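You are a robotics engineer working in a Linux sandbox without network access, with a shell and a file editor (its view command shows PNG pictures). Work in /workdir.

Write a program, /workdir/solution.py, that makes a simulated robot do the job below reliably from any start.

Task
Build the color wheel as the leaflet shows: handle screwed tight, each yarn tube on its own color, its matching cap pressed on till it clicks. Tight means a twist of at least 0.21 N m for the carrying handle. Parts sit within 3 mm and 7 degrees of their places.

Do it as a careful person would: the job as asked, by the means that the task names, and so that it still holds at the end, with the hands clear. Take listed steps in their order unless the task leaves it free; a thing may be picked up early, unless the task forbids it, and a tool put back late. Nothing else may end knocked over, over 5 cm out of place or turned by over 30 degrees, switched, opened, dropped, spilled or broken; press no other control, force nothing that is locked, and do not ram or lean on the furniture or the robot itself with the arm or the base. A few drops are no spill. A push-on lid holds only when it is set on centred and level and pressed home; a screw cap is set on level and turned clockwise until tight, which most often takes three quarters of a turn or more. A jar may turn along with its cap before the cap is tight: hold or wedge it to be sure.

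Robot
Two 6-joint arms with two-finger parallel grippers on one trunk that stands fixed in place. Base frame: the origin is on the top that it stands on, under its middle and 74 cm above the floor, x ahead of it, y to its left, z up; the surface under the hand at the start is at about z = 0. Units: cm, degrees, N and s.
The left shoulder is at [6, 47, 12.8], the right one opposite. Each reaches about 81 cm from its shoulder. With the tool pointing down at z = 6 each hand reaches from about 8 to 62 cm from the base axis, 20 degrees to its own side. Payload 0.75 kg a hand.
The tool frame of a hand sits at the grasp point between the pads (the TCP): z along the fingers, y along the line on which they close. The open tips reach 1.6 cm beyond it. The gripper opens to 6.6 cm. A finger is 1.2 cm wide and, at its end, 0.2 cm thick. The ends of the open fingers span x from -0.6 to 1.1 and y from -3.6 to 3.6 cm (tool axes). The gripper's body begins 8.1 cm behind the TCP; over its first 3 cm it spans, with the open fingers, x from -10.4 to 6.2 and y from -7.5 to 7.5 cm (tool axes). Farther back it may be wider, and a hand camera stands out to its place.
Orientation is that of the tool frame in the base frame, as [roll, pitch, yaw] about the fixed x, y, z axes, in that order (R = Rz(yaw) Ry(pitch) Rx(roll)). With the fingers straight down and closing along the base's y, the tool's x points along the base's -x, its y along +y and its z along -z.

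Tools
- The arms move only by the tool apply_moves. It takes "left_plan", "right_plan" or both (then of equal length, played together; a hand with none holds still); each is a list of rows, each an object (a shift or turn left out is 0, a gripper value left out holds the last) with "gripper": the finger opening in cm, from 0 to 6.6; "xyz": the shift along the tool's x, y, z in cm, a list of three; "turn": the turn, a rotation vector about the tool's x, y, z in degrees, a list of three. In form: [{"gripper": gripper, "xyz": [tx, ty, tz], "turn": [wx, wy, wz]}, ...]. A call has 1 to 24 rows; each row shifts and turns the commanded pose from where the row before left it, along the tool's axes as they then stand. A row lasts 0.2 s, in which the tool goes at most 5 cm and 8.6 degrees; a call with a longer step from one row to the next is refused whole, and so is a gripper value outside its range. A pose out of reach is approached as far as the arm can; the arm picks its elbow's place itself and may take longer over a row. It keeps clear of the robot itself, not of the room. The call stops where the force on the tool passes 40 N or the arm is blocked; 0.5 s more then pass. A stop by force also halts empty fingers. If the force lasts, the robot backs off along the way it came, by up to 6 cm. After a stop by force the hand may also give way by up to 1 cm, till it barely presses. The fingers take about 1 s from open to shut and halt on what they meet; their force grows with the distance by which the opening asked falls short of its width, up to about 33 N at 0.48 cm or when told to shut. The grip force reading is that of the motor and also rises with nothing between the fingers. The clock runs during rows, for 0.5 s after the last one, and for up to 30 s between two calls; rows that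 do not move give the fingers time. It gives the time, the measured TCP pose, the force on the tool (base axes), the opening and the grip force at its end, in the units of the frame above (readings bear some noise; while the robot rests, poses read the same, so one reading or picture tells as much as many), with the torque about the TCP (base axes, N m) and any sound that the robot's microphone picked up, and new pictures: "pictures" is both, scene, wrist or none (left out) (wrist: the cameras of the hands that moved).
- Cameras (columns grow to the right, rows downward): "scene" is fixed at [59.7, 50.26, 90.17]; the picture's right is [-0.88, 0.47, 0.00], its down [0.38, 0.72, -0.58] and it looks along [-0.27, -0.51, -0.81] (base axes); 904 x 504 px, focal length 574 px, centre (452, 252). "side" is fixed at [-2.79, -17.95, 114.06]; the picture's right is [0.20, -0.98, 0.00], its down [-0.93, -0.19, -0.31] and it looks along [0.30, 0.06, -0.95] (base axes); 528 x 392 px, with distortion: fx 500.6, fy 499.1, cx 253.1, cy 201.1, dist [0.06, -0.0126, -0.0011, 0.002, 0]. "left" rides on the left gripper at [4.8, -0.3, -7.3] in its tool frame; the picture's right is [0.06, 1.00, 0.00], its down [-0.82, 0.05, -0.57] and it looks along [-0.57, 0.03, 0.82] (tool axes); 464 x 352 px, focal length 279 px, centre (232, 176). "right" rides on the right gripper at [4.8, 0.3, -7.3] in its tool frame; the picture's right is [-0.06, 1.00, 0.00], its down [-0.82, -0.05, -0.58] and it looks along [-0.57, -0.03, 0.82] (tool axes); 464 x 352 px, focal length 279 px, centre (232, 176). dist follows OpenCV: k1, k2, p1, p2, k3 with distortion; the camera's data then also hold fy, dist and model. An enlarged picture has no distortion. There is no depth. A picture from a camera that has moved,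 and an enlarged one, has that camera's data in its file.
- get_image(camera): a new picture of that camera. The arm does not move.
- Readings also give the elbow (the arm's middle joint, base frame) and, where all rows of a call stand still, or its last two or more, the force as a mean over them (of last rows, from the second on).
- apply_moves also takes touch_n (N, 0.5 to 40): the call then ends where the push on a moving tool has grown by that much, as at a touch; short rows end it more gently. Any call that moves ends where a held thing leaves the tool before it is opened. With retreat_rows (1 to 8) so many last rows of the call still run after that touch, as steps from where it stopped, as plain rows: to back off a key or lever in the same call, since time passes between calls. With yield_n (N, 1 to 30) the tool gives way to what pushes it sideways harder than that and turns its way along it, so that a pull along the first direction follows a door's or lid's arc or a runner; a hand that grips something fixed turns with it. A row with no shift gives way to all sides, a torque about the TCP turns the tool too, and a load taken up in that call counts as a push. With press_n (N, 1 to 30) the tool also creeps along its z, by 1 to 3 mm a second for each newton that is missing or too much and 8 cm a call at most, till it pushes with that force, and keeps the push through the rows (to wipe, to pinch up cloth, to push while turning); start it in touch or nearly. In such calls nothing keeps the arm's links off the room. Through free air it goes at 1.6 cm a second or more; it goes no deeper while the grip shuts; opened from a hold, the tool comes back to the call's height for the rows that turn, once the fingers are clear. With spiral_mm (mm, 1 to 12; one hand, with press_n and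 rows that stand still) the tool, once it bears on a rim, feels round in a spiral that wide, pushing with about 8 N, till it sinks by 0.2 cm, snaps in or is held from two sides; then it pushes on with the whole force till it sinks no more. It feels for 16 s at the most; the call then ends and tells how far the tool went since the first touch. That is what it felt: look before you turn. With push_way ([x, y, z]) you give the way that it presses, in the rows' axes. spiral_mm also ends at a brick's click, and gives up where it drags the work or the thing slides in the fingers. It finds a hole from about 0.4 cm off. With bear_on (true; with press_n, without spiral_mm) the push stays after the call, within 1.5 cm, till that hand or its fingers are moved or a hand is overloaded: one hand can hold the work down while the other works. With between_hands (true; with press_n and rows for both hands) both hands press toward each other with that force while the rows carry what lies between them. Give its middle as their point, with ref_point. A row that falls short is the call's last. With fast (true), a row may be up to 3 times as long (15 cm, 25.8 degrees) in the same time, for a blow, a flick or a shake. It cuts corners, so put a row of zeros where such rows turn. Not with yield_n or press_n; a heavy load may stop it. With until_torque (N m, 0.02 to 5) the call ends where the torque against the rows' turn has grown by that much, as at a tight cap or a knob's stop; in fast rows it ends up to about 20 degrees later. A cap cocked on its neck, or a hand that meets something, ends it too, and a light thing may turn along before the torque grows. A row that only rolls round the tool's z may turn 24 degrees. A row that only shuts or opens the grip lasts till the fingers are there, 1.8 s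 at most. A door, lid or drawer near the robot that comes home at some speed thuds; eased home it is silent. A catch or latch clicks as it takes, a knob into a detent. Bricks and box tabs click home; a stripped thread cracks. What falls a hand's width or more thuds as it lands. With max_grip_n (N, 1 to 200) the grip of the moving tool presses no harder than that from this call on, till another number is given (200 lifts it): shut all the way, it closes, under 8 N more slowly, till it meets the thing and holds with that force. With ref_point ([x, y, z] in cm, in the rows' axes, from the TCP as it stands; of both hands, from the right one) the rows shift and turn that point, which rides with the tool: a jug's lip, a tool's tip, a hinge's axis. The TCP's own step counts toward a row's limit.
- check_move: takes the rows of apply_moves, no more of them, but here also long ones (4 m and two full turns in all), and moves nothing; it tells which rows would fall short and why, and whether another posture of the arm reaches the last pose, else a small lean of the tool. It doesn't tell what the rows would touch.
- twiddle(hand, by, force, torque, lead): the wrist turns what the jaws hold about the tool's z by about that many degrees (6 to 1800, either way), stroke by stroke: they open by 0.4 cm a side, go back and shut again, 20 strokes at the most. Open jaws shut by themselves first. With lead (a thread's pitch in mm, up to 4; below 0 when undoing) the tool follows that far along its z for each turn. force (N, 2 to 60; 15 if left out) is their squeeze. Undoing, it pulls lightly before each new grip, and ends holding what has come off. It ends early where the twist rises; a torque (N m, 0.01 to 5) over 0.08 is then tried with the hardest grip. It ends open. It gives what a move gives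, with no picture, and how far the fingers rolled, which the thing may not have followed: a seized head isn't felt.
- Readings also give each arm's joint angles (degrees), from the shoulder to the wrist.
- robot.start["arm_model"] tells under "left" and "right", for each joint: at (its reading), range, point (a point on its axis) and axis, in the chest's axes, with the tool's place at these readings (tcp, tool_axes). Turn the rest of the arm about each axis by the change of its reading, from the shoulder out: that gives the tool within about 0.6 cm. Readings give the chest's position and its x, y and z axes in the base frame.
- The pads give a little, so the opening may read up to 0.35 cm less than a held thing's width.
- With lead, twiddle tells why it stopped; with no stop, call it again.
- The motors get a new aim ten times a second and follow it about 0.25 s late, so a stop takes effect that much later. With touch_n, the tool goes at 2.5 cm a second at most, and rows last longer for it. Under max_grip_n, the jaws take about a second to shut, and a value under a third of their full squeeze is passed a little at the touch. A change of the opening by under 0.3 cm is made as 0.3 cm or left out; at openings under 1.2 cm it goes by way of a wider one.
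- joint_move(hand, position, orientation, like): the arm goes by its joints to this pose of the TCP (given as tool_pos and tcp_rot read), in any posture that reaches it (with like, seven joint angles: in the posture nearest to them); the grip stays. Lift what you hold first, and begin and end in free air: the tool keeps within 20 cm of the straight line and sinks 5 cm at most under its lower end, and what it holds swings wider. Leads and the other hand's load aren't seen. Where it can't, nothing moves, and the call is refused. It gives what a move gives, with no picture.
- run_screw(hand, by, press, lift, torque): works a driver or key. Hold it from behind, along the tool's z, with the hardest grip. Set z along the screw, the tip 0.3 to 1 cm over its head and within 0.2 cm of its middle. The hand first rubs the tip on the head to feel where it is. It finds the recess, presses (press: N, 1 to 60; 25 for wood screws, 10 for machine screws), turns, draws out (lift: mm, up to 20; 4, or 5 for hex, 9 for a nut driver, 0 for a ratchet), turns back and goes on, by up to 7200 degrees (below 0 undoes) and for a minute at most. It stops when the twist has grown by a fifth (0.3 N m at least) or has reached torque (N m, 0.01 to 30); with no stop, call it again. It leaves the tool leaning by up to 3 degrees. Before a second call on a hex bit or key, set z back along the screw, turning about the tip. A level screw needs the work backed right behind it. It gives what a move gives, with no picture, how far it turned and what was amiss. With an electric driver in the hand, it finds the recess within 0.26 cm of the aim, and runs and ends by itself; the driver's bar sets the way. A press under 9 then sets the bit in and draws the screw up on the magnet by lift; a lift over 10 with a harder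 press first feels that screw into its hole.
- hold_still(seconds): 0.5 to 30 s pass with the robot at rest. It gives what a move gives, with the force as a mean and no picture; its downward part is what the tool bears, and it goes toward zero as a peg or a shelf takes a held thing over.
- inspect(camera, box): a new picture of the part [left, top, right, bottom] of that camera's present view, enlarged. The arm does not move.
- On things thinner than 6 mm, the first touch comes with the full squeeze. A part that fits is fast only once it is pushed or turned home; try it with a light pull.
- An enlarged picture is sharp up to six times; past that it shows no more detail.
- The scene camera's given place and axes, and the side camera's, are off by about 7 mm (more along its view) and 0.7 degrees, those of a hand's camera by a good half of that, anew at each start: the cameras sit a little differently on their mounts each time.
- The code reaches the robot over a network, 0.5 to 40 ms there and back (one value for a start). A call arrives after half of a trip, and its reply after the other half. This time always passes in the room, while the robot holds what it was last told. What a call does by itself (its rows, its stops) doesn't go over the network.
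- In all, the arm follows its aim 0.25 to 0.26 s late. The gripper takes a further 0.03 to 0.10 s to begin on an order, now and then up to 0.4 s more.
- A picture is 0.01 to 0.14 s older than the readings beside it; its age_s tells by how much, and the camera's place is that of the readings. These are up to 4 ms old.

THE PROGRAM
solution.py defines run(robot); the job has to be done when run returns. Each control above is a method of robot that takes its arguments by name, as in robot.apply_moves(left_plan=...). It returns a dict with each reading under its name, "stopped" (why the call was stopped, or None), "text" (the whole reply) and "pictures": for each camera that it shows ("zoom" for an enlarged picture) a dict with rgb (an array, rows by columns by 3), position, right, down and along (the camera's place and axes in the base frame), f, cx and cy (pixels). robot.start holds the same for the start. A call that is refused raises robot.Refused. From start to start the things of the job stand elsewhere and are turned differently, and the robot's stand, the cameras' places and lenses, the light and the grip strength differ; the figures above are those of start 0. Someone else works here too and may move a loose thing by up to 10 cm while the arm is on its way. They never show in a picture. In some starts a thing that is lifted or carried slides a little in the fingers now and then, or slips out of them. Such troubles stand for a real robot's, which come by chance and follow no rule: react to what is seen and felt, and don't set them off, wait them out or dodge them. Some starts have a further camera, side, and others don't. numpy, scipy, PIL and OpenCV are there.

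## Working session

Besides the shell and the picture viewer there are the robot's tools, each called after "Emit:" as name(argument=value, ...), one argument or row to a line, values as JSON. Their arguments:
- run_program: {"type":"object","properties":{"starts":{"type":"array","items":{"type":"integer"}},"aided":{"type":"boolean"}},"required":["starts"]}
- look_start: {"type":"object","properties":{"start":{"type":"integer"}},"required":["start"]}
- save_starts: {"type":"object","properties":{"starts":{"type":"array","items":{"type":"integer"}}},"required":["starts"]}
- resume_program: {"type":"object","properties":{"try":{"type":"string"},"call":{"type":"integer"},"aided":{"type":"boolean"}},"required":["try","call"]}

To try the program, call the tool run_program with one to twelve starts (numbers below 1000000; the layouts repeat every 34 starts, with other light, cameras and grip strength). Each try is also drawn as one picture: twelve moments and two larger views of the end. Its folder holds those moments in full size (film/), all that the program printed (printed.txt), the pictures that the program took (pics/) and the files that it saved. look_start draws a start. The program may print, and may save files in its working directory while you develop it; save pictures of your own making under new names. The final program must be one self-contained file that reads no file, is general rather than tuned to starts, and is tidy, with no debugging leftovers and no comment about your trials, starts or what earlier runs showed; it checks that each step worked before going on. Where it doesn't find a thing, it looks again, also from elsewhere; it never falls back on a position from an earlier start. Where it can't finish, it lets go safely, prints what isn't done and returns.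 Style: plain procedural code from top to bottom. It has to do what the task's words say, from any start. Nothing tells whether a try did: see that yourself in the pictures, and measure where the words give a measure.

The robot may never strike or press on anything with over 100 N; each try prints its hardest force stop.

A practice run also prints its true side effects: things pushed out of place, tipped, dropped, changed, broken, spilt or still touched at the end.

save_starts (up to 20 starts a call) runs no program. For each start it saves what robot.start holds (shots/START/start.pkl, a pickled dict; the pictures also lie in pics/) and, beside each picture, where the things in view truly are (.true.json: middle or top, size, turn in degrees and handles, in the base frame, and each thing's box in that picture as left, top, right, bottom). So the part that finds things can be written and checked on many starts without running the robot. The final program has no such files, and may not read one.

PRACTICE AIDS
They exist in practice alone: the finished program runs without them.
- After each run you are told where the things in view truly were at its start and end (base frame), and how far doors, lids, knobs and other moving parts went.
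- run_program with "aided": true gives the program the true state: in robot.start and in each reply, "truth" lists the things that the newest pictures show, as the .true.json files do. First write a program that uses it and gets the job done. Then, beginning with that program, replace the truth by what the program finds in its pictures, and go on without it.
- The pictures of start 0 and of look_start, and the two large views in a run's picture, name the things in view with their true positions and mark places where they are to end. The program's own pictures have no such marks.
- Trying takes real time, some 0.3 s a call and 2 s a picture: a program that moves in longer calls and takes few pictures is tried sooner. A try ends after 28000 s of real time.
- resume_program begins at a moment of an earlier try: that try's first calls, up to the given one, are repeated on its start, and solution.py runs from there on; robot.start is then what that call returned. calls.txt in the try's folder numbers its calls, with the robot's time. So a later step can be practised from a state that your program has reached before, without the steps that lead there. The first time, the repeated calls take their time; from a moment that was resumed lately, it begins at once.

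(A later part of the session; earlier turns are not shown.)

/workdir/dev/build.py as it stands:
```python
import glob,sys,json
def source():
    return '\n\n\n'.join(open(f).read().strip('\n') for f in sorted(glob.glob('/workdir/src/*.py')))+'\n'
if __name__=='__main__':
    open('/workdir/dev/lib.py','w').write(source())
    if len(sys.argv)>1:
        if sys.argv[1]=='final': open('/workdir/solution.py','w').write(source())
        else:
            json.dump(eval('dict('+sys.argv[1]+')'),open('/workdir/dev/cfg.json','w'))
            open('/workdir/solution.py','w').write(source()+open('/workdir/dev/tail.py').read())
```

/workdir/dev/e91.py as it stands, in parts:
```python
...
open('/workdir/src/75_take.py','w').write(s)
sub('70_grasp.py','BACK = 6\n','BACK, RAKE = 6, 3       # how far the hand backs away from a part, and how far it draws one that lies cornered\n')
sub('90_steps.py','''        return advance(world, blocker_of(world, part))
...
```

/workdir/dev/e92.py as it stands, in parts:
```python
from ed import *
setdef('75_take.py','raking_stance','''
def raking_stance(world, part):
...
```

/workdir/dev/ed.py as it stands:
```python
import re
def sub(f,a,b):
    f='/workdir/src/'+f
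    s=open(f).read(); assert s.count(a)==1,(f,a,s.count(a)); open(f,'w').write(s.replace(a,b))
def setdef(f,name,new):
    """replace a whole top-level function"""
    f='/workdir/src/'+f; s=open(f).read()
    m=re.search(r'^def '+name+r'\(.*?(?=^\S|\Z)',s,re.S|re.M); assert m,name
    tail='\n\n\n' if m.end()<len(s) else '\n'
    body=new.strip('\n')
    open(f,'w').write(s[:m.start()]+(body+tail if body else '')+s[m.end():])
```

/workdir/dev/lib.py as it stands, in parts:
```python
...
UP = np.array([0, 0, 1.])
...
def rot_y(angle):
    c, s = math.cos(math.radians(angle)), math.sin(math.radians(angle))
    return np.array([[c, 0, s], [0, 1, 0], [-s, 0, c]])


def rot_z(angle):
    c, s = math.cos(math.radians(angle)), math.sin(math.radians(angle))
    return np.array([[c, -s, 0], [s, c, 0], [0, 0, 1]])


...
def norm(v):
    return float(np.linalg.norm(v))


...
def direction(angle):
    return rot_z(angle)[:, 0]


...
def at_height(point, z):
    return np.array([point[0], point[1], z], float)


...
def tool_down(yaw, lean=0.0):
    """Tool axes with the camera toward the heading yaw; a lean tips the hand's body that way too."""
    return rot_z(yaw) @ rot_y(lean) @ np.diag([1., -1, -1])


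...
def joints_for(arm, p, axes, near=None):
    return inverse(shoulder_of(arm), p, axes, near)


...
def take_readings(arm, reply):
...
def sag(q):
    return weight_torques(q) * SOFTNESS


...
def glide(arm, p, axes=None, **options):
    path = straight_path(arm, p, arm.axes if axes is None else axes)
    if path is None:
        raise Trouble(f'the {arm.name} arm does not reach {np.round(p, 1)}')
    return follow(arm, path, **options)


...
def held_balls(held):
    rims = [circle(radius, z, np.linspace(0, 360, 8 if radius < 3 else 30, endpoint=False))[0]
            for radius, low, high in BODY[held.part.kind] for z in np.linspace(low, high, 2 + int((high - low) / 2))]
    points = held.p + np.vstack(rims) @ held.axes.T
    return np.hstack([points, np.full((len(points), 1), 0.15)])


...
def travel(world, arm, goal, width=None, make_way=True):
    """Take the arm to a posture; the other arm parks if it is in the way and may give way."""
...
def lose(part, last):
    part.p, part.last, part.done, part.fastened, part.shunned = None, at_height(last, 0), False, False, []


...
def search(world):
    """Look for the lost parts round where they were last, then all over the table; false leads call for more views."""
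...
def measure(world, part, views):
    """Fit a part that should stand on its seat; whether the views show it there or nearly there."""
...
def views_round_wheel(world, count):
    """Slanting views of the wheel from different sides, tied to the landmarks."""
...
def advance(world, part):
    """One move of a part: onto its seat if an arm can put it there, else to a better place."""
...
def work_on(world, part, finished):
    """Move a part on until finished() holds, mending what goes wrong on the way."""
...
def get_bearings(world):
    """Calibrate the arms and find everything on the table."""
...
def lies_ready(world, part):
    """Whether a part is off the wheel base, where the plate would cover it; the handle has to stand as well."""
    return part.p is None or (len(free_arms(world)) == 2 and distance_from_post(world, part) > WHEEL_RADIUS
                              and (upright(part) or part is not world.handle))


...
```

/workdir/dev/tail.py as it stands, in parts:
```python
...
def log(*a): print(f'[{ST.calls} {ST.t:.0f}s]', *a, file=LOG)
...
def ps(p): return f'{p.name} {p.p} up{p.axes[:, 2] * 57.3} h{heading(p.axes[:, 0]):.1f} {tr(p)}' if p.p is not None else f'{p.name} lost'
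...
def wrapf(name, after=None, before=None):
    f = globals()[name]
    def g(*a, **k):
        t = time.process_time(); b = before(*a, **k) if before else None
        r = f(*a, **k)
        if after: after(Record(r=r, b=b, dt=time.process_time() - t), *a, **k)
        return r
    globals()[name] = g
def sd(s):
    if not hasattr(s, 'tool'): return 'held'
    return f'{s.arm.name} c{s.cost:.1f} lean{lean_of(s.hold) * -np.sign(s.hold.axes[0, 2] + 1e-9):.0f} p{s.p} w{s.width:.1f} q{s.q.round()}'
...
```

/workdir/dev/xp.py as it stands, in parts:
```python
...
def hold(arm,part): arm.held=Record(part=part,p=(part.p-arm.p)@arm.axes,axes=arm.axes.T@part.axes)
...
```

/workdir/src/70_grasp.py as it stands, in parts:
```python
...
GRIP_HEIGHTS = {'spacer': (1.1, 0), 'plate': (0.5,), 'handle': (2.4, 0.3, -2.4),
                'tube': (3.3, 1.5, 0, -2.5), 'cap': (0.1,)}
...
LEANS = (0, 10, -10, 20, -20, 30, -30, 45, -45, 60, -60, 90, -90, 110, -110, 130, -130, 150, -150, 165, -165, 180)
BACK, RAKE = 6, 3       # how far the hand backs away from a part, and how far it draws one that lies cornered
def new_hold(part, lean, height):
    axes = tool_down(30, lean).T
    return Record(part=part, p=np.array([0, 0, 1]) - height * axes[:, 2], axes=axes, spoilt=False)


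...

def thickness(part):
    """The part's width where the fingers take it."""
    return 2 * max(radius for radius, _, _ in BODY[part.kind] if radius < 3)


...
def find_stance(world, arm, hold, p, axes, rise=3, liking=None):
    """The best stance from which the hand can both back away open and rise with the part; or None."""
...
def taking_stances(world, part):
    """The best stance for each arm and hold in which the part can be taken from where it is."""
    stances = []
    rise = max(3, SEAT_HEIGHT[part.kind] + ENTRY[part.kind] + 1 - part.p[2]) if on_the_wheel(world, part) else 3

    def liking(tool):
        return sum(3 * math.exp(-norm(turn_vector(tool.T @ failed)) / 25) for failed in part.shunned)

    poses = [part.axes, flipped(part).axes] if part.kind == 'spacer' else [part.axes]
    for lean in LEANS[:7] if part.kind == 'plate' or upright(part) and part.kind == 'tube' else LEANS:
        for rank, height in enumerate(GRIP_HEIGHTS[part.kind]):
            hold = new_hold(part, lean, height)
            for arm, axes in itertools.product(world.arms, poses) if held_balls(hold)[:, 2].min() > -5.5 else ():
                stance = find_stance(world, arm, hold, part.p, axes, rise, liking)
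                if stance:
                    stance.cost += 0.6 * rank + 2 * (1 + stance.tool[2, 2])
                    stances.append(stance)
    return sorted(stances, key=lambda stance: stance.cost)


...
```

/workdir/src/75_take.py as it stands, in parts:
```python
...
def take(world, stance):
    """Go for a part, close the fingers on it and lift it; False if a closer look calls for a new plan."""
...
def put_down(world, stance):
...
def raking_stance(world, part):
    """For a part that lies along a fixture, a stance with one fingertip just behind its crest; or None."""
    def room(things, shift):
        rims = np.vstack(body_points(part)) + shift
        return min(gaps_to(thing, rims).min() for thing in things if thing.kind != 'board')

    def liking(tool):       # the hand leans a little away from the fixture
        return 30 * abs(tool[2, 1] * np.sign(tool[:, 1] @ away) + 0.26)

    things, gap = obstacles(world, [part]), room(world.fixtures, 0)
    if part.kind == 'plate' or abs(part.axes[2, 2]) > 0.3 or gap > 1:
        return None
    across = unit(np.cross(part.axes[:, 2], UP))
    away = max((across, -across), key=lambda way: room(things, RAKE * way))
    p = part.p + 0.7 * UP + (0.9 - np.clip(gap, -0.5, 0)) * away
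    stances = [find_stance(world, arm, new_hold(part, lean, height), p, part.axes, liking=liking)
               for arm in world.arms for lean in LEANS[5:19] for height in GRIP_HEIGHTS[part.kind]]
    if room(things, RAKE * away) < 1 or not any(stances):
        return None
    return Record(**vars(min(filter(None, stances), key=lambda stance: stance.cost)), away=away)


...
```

View /workdir/view/s1.png

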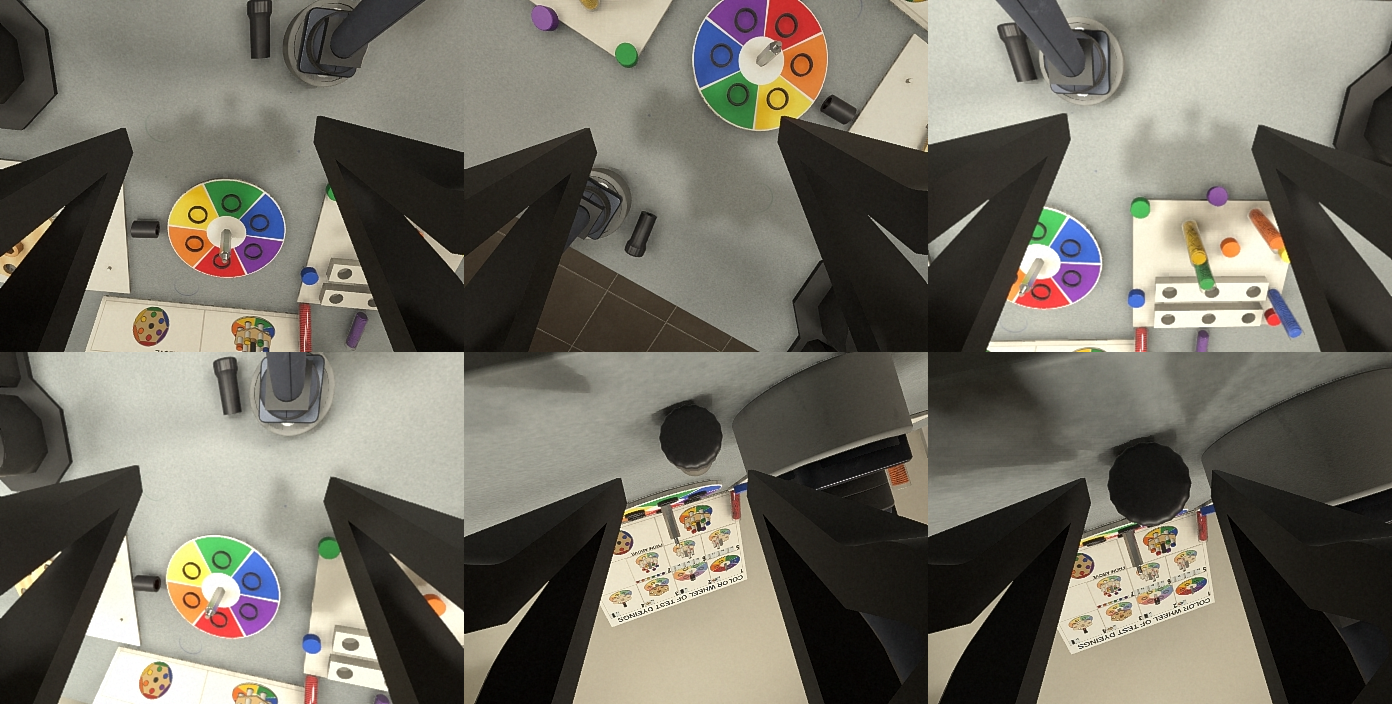

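```bash
cd /workdir/dev; python - <<'EOF'
from ed import *
sub('70_grasp.py','''def thickness(part):''','''def clear_of_palm(hold):
    return held_balls(hold)[:, 2].min() > -5.5


def thickness(part):''')
sub('70_grasp.py','if held_balls(hold)[:, 2].min() > -5.5 else ():','if clear_of_palm(hold) else ():')
sub('75_take.py','''    stances = [find_stance(world, arm, new_hold(part, lean, height), p, part.axes, liking=liking)
               for arm in world.arms for lean in LEANS[5:19] for height in GRIP_HEIGHTS[part.kind]]
    if room(things, RAKE * away) < 1 or not any(stances):
        return None
    return Record(**vars(min(filter(None, stances), key=lambda stance: stance.cost)), away=away)
''','''    holds = [new_hold(part, lean, height) for lean in LEANS for height in GRIP_HEIGHTS[part.kind]]
    stances = [find_stance(world, arm, hold, p, part.axes, liking=liking)
               for arm in world.arms for hold in holds if clear_of_palm(hold)]
    if room(things, RAKE * away) < 1 or not any(stances):
        return None
    best = min(filter(None, stances), key=lambda stance: stance.cost + norm(stance.hold.p) / 2)
    return Record(**vars(best), away=away)
''')
EOF
python build.py; python lint.py
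cat > h_rake.py <<'EOF'
wrapf('rake', lambda o, w, s: log('RAKED', sd(s), s.tool[:, 2], s.hold.p, s.away, ps(s.hold.part), s.arm.force))
def build(world):
    get_bearings(world)
    start = world.robot.r.start
    for arm in world.arms:
        take_readings(arm, start); arm.aim = arm.motors - sag(arm.motors)
    part = world.handle
    lose(part, world.arms[1].p)
    search(world)
    advance(world, part)
    out = direction(-50)
    p = at_height(world.wheel, 1.45) + 16.5 * out
    best = None
    for t in taking_stances(world, part):
        for s in (-1, 1):
            leave = find_stance(world, t.arm, t.hold, p, rot_z(-50 + 90 * s) @ rot_y(90))
            if leave and (best is None or t.cost + leave.cost < best[0]): best = (t.cost + leave.cost, t, leave)
    log('SETUP', sd(best[1]), sd(best[2]))
    if not take(world, best[1]): raise Enough
    put_down(world, best[2])
    arm = world.arms[1]
    tool = min((tool_down(-50 + 90 * s) for s in (-1, 1)), key=lambda t: abs(joints_for(arm, p + 12 * UP, t)[5]))
    travel(world, arm, joints_for(arm, p + 3.5 * out + 12 * UP, tool), 0)
    glide(arm, at_height(p + 3.5 * out, 2.7), tool)
    glide(arm, at_height(p - 2.9 * out, 2.7), tool, step=0.25, rest=4, free=False)
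    glide(arm, arm.p + 2 * out + 1 * UP); glide(arm, arm.p + 9 * UP)
    lose(part, p - 4 * out)
    search(world)
    log('DIST', norm((part.p - world.wheel)[:2]), len(taking_stances(world, part)))
    work_on(world, part, lambda: part.p is not None and lies_ready(world, part))
    measure(world, world.plate, views_round_wheel(world, 2))
    raise Enough
EOF
python build.py "dump=1,hook='/workdir/dev/h_rake.py',state='/workdir/dev/s2046_0171.pkl'"
```

```text
unused run
long []
blank []
```

Emit:
resume_program(
  try="056_start2046",
  call=170,
  aided=true,
)

```text
start 2046: the program ran to its end; ended at 333 s after 91 calls; force stops 0; side effects: none; picture: runs/058_start2046/film.png
truly, at the start (base frame, cm): color wheel base middle [24.8, -6.1, 4.3], turned -6.0 degrees; long spacer middle [21.8, -25.6, 2.9], turned -21.0 degrees; tube guide plate middle [27.1, -42.5, 2.4], turned -66.0 degrees; red yarn tube middle [27.6, 35.8, 5.6], turned 62.0 degrees; orange yarn tube middle [27.0, 11.9, 5.6], turned -115.0 degrees; yellow yarn tube middle [46.3, 30.2, 5.6], turned 83.0 degrees; green yarn tube middle [51.9, 19.7, 1.2], turned -88.0 degrees; blue yarn tube middle [21.5, 14.4, 5.6], turned -60.0 degrees; purple yarn tube middle [44.6, 11.9, 5.6], turned 153.0 degrees; carrying handle middle [31.2, -25.5, 2.3], turned -128.0 degrees; red tube cap middle [36.4, 37.7, 1.6], turned -23.0 degrees; orange tube cap middle [32.2, 30.3, 1.6], turned 86.0 degrees; yellow tube cap middle [44.0, 38.2, 1.6], turned -88.0 degrees; green tube cap middle [20.3, 38.7, 1.3], turned -142.0 degrees; blue tube cap middle [37.0, 10.3, 1.3], turned -110.0 degrees; purple tube cap middle [23.6, 30.2, 1.6], turned -101.0 degrees
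truly, at the end (base frame, cm): color wheel base middle [24.8, -6.1, 4.3], turned -6.0 degrees; long spacer middle [24.8, -6.0, 3.1], turned -64.0 degrees; tube guide plate middle [24.8, -6.0, 6.2], turned -66.0 degrees; red yarn tube middle [27.6, 35.8, 5.6], turned 62.0 degrees; orange yarn tube middle [27.0, 11.9, 5.6], turned -115.0 degrees; yellow yarn tube middle [46.3, 30.2, 5.6], turned 83.0 degrees; green yarn tube middle [51.9, 19.7, 1.2], turned -88.0 degrees; blue yarn tube middle [21.5, 14.4, 5.6], turned -60.0 degrees; purple yarn tube middle [44.6, 11.9, 5.6], turned 153.0 degrees; carrying handle middle [44.1, -19.0, 3.3], turned 64.0 degrees; red tube cap middle [36.4, 37.7, 1.6], turned -23.0 degrees; orange tube cap middle [32.2, 30.3, 1.6], turned 86.0 degrees; yellow tube cap middle [44.0, 38.2, 1.6], turned -88.0 degrees; green tube cap middle [20.3, 38.7, 1.3], turned -142.0 degrees; blue tube cap middle [37.0, 10.3, 1.3], turned -110.0 degrees; purple tube cap middle [23.6, 30.2, 1.6], turned -101.0 degrees
```

```bash
cd /workdir/runs/058_start2046; grep -v -E "evidence|grip right" log.txt | cut -c1-250 | sed -n '4,60p'
```

```text
[182 220s] refit handle [48.4  -2.87  1.42] up[-9.06 56.46  3.63] h9.6 T[48.4, -2.4, 1.5] t87 sh0.91 d[-0.03 -0.02 -0.24]
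[184 221s] refit handle [48.39 -2.91  1.51] up[-9.16 56.48  3.06] h6.5 T[48.4, -2.4, 1.5] t87 sh0.90 d[-0.02 -0.05  0.09]
[186 227s] refit handle [48.4  -2.91  1.33] up[-9.44 56.39  3.86] h-1.6 T[48.4, -2.4, 1.5] t87 sh0.95 d[ 0.02  0.   -0.18]
[191 236s] RAKED right c2.3 lean-110 p[47.5  -3.06  2.21] w4.4 q[ 43.  40.  72.  16.  44. 113.] [ 0.18  0.42 -0.89] [-0.28  0.    0.9 ] [-0.99 -0.16  0.  ] handle [45.94 -3.31  1.33] up[-9.44 56.39  3.86] h-1.6 T[45.7, -3.0, 1.5] t87 [ 6.9  7.7 -1.8]
[191 236s] SETUP right c2.3 lean110 p[45.94 -3.31  1.33] w5.6 q[ 43.  49.  55.  22.  64. -65.] right c0.2 lean110 p[ 35.3  -18.99   1.45] w5.6 q[ 44.  14. 117.  -3.  30.   6.]
[193 241s] refit handle [45.66 -3.49  1.24] up[-16.24  54.89   2.54] h13.3 T[45.7, -3.0, 1.5] t87 sh0.92 d[-0.27 -0.17 -0.09]
[195 242s] refit handle [45.72 -3.46  1.19] up[-17.58  54.44   3.32] h14.1 T[45.7, -3.0, 1.5] t87 sh0.83 d[ 0.05  0.02 -0.05]
[201 250s] inhand handle [ 35.34 -18.89   4.36] up[44.45 36.15  0.73] h130.4 T[35.5, -18.5, 4.7] t90 sh0.71 d[-0.01  0.04  0.08] 1.2
[209 256s] lowered [0.09 0.2  0.58] F [0.  0.2 7.6] handle [ 35.4  -18.78   1.22]
[225 282s] detect 0.2s 
    handle [ 32.3  -15.24   1.72] up[40.87 40.14 -1.31] h-43.8 T[32.5, -15.0, 1.5] t87
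[225 282s] DIST 11.705282126565416 0
[227 285s] refit handle [ 32.33 -15.3    1.33] up[39.75 41.18  2.65] h-55.1 T[32.5, -15.0, 1.5] t87 sh0.95 d[ 0.03 -0.06 -0.39]
[230 290s] refit handle [ 32.33 -15.26   1.6 ] up[40.42 40.49  3.23] h-73.1 T[32.5, -15.0, 1.5] t87 sh0.93 d[-0.    0.04  0.27]
[232 294s] refit handle [ 32.33 -15.21   1.17] up[40.31 40.66  2.27] h136.7 T[32.5, -15.0, 1.5] t87 sh0.81 d[ 0.01  0.05 -0.43]
[237 303s] RAKED right c4.9 lean90 p[ 32.96 -15.9    2.3 ] w4.4 q[ 41.  19. 105.  19.  55. -15.] [-0.14  0.22 -0.96] [0.3 0.  1. ] [ 0.71 -0.71  0.  ] handle [ 34.1  -16.98   1.17] up[40.31 40.66  2.27] h136.7 T[34.4, -17.2, 1.5] t87 [-0.9  0.5 -4.1]
[237 303s] PLAN 0.3s handle 
    take right c3.4 lean60 p[ 34.1  -16.98   1.17] w4.4 q[47. 44. 66.  1. 97.  1.] 
    put right c0.4 lean60 p[ 44.  -20.    3.3] w5.6 q[ 56.  44.  74. -52.  96. 127.]
[239 306s] refit handle [ 34.18 -17.62   1.12] up[43.39 37.27  3.4 ] h147.5 T[34.4, -17.2, 1.5] t87 sh0.91 d[ 0.07 -0.64 -0.05]
[241 307s] refit handle [ 34.26 -17.51   1.05] up[43.57 36.65  6.46] h170.1 T[34.4, -17.2, 1.5] t87 sh0.94 d[ 0.08  0.11 -0.07]
[247 316s] inhand handle [ 43.89 -19.99   6.34] up[ 2.59 -4.07 57.1 ] h85.1 T[43.9, -19.1, 6.4] t4 sh0.69 d[ 0.03 -0.05  0.08] 4.6
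[255 323s] lowered [0.05 0.08 0.77] F [-2.9 -3.   7.3] handle [ 44.09 -19.91   3.27]
[262 332s] MEASURED True plate [24.7  -6.35  6.2 ] up[-0.06  0.16 57.3 ] h83.7 T[24.8, -6.0, 6.2] t0 sh0.87/0.84 n2 [ 0. -0. -0.]
[262 332s] END cpu 11.485159309
```

```bash
cd /workdir/dev; python build.py final; python lint.py; cp ../solution.py final_v3.py; sed -n '/^def raking_stance/,/^# ------/p' ../solution.py; grep -n -i -E "debug|todo|pickle|open\(|truth|start [0-9]|trial run" ../solution.py
```

```text
unused run
long []
blank []
def raking_stance(world, part):
    """For a part that lies along a fixture, a stance with one fingertip just behind its crest; or None."""
    def room(things, shift):
        rims = np.vstack(body_points(part)) + shift
        return min(gaps_to(thing, rims).min() for thing in things if thing.kind != 'board')

    def liking(tool):       # the hand leans a little away from the fixture
        return 30 * abs(tool[2, 1] * np.sign(tool[:, 1] @ away) + 0.26)

    things, gap = obstacles(world, [part]), room(world.fixtures, 0)
    if part.kind == 'plate' or abs(part.axes[2, 2]) > 0.3 or gap > 1:
        return None
    across = unit(np.cross(part.axes[:, 2], UP))
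    away = max((across, -across), key=lambda way: room(things, RAKE * way))
    p = part.p + 0.7 * UP + (0.9 - np.clip(gap, -0.5, 0)) * away
    holds = [new_hold(part, lean, height) for lean in LEANS for height in GRIP_HEIGHTS[part.kind]]
    stances = [find_stance(world, arm, hold, p, part.axes, liking=liking)
               for arm in world.arms for hold in holds if clear_of_palm(hold)]
    if room(things, RAKE * away) < 1 or not any(stances):
        return None
    best = min(filter(None, stances), key=lambda stance: stance.cost + norm(stance.hold.p) / 2)
    return Record(**vars(best), away=away)


def rake(world, stance):
    """Draw a lying part into the open between the fingertips, so that it can be taken."""
    arm, part = stance.arm, stance.hold.part
    offset = stance.p - part.p
    travel(world, arm, stance.back, stance.width)
    refit(world, part, [look(arm)])
    p, tool = tool_for(stance.hold, part.p + offset, matching_axes(stance.axes, part))
    down = straight_path(arm, p, tool)
    out = down and straight_path(arm, p + RAKE * stance.away, tool, down[-1])
    if not out or clearance(world, arm, down + out, hand_balls(stance.width), [part]).min() < -0.3:
        raise Trouble(f'there is no room to draw the {part.name} out')
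    arm.stance = stance
    glide(arm, p - 1.8 * tool[:, 2], tool, step=2)
    glide(arm, p, tool, step=0.8, free=False)
    glide(arm, p + RAKE * stance.away, tool, step=0.25, rest=5, free=False)
    let_go(arm)
    part.p = part.p + (RAKE - 0.5) * stance.away


# ---------------------------------------------------------------- gauging over the wheel
```

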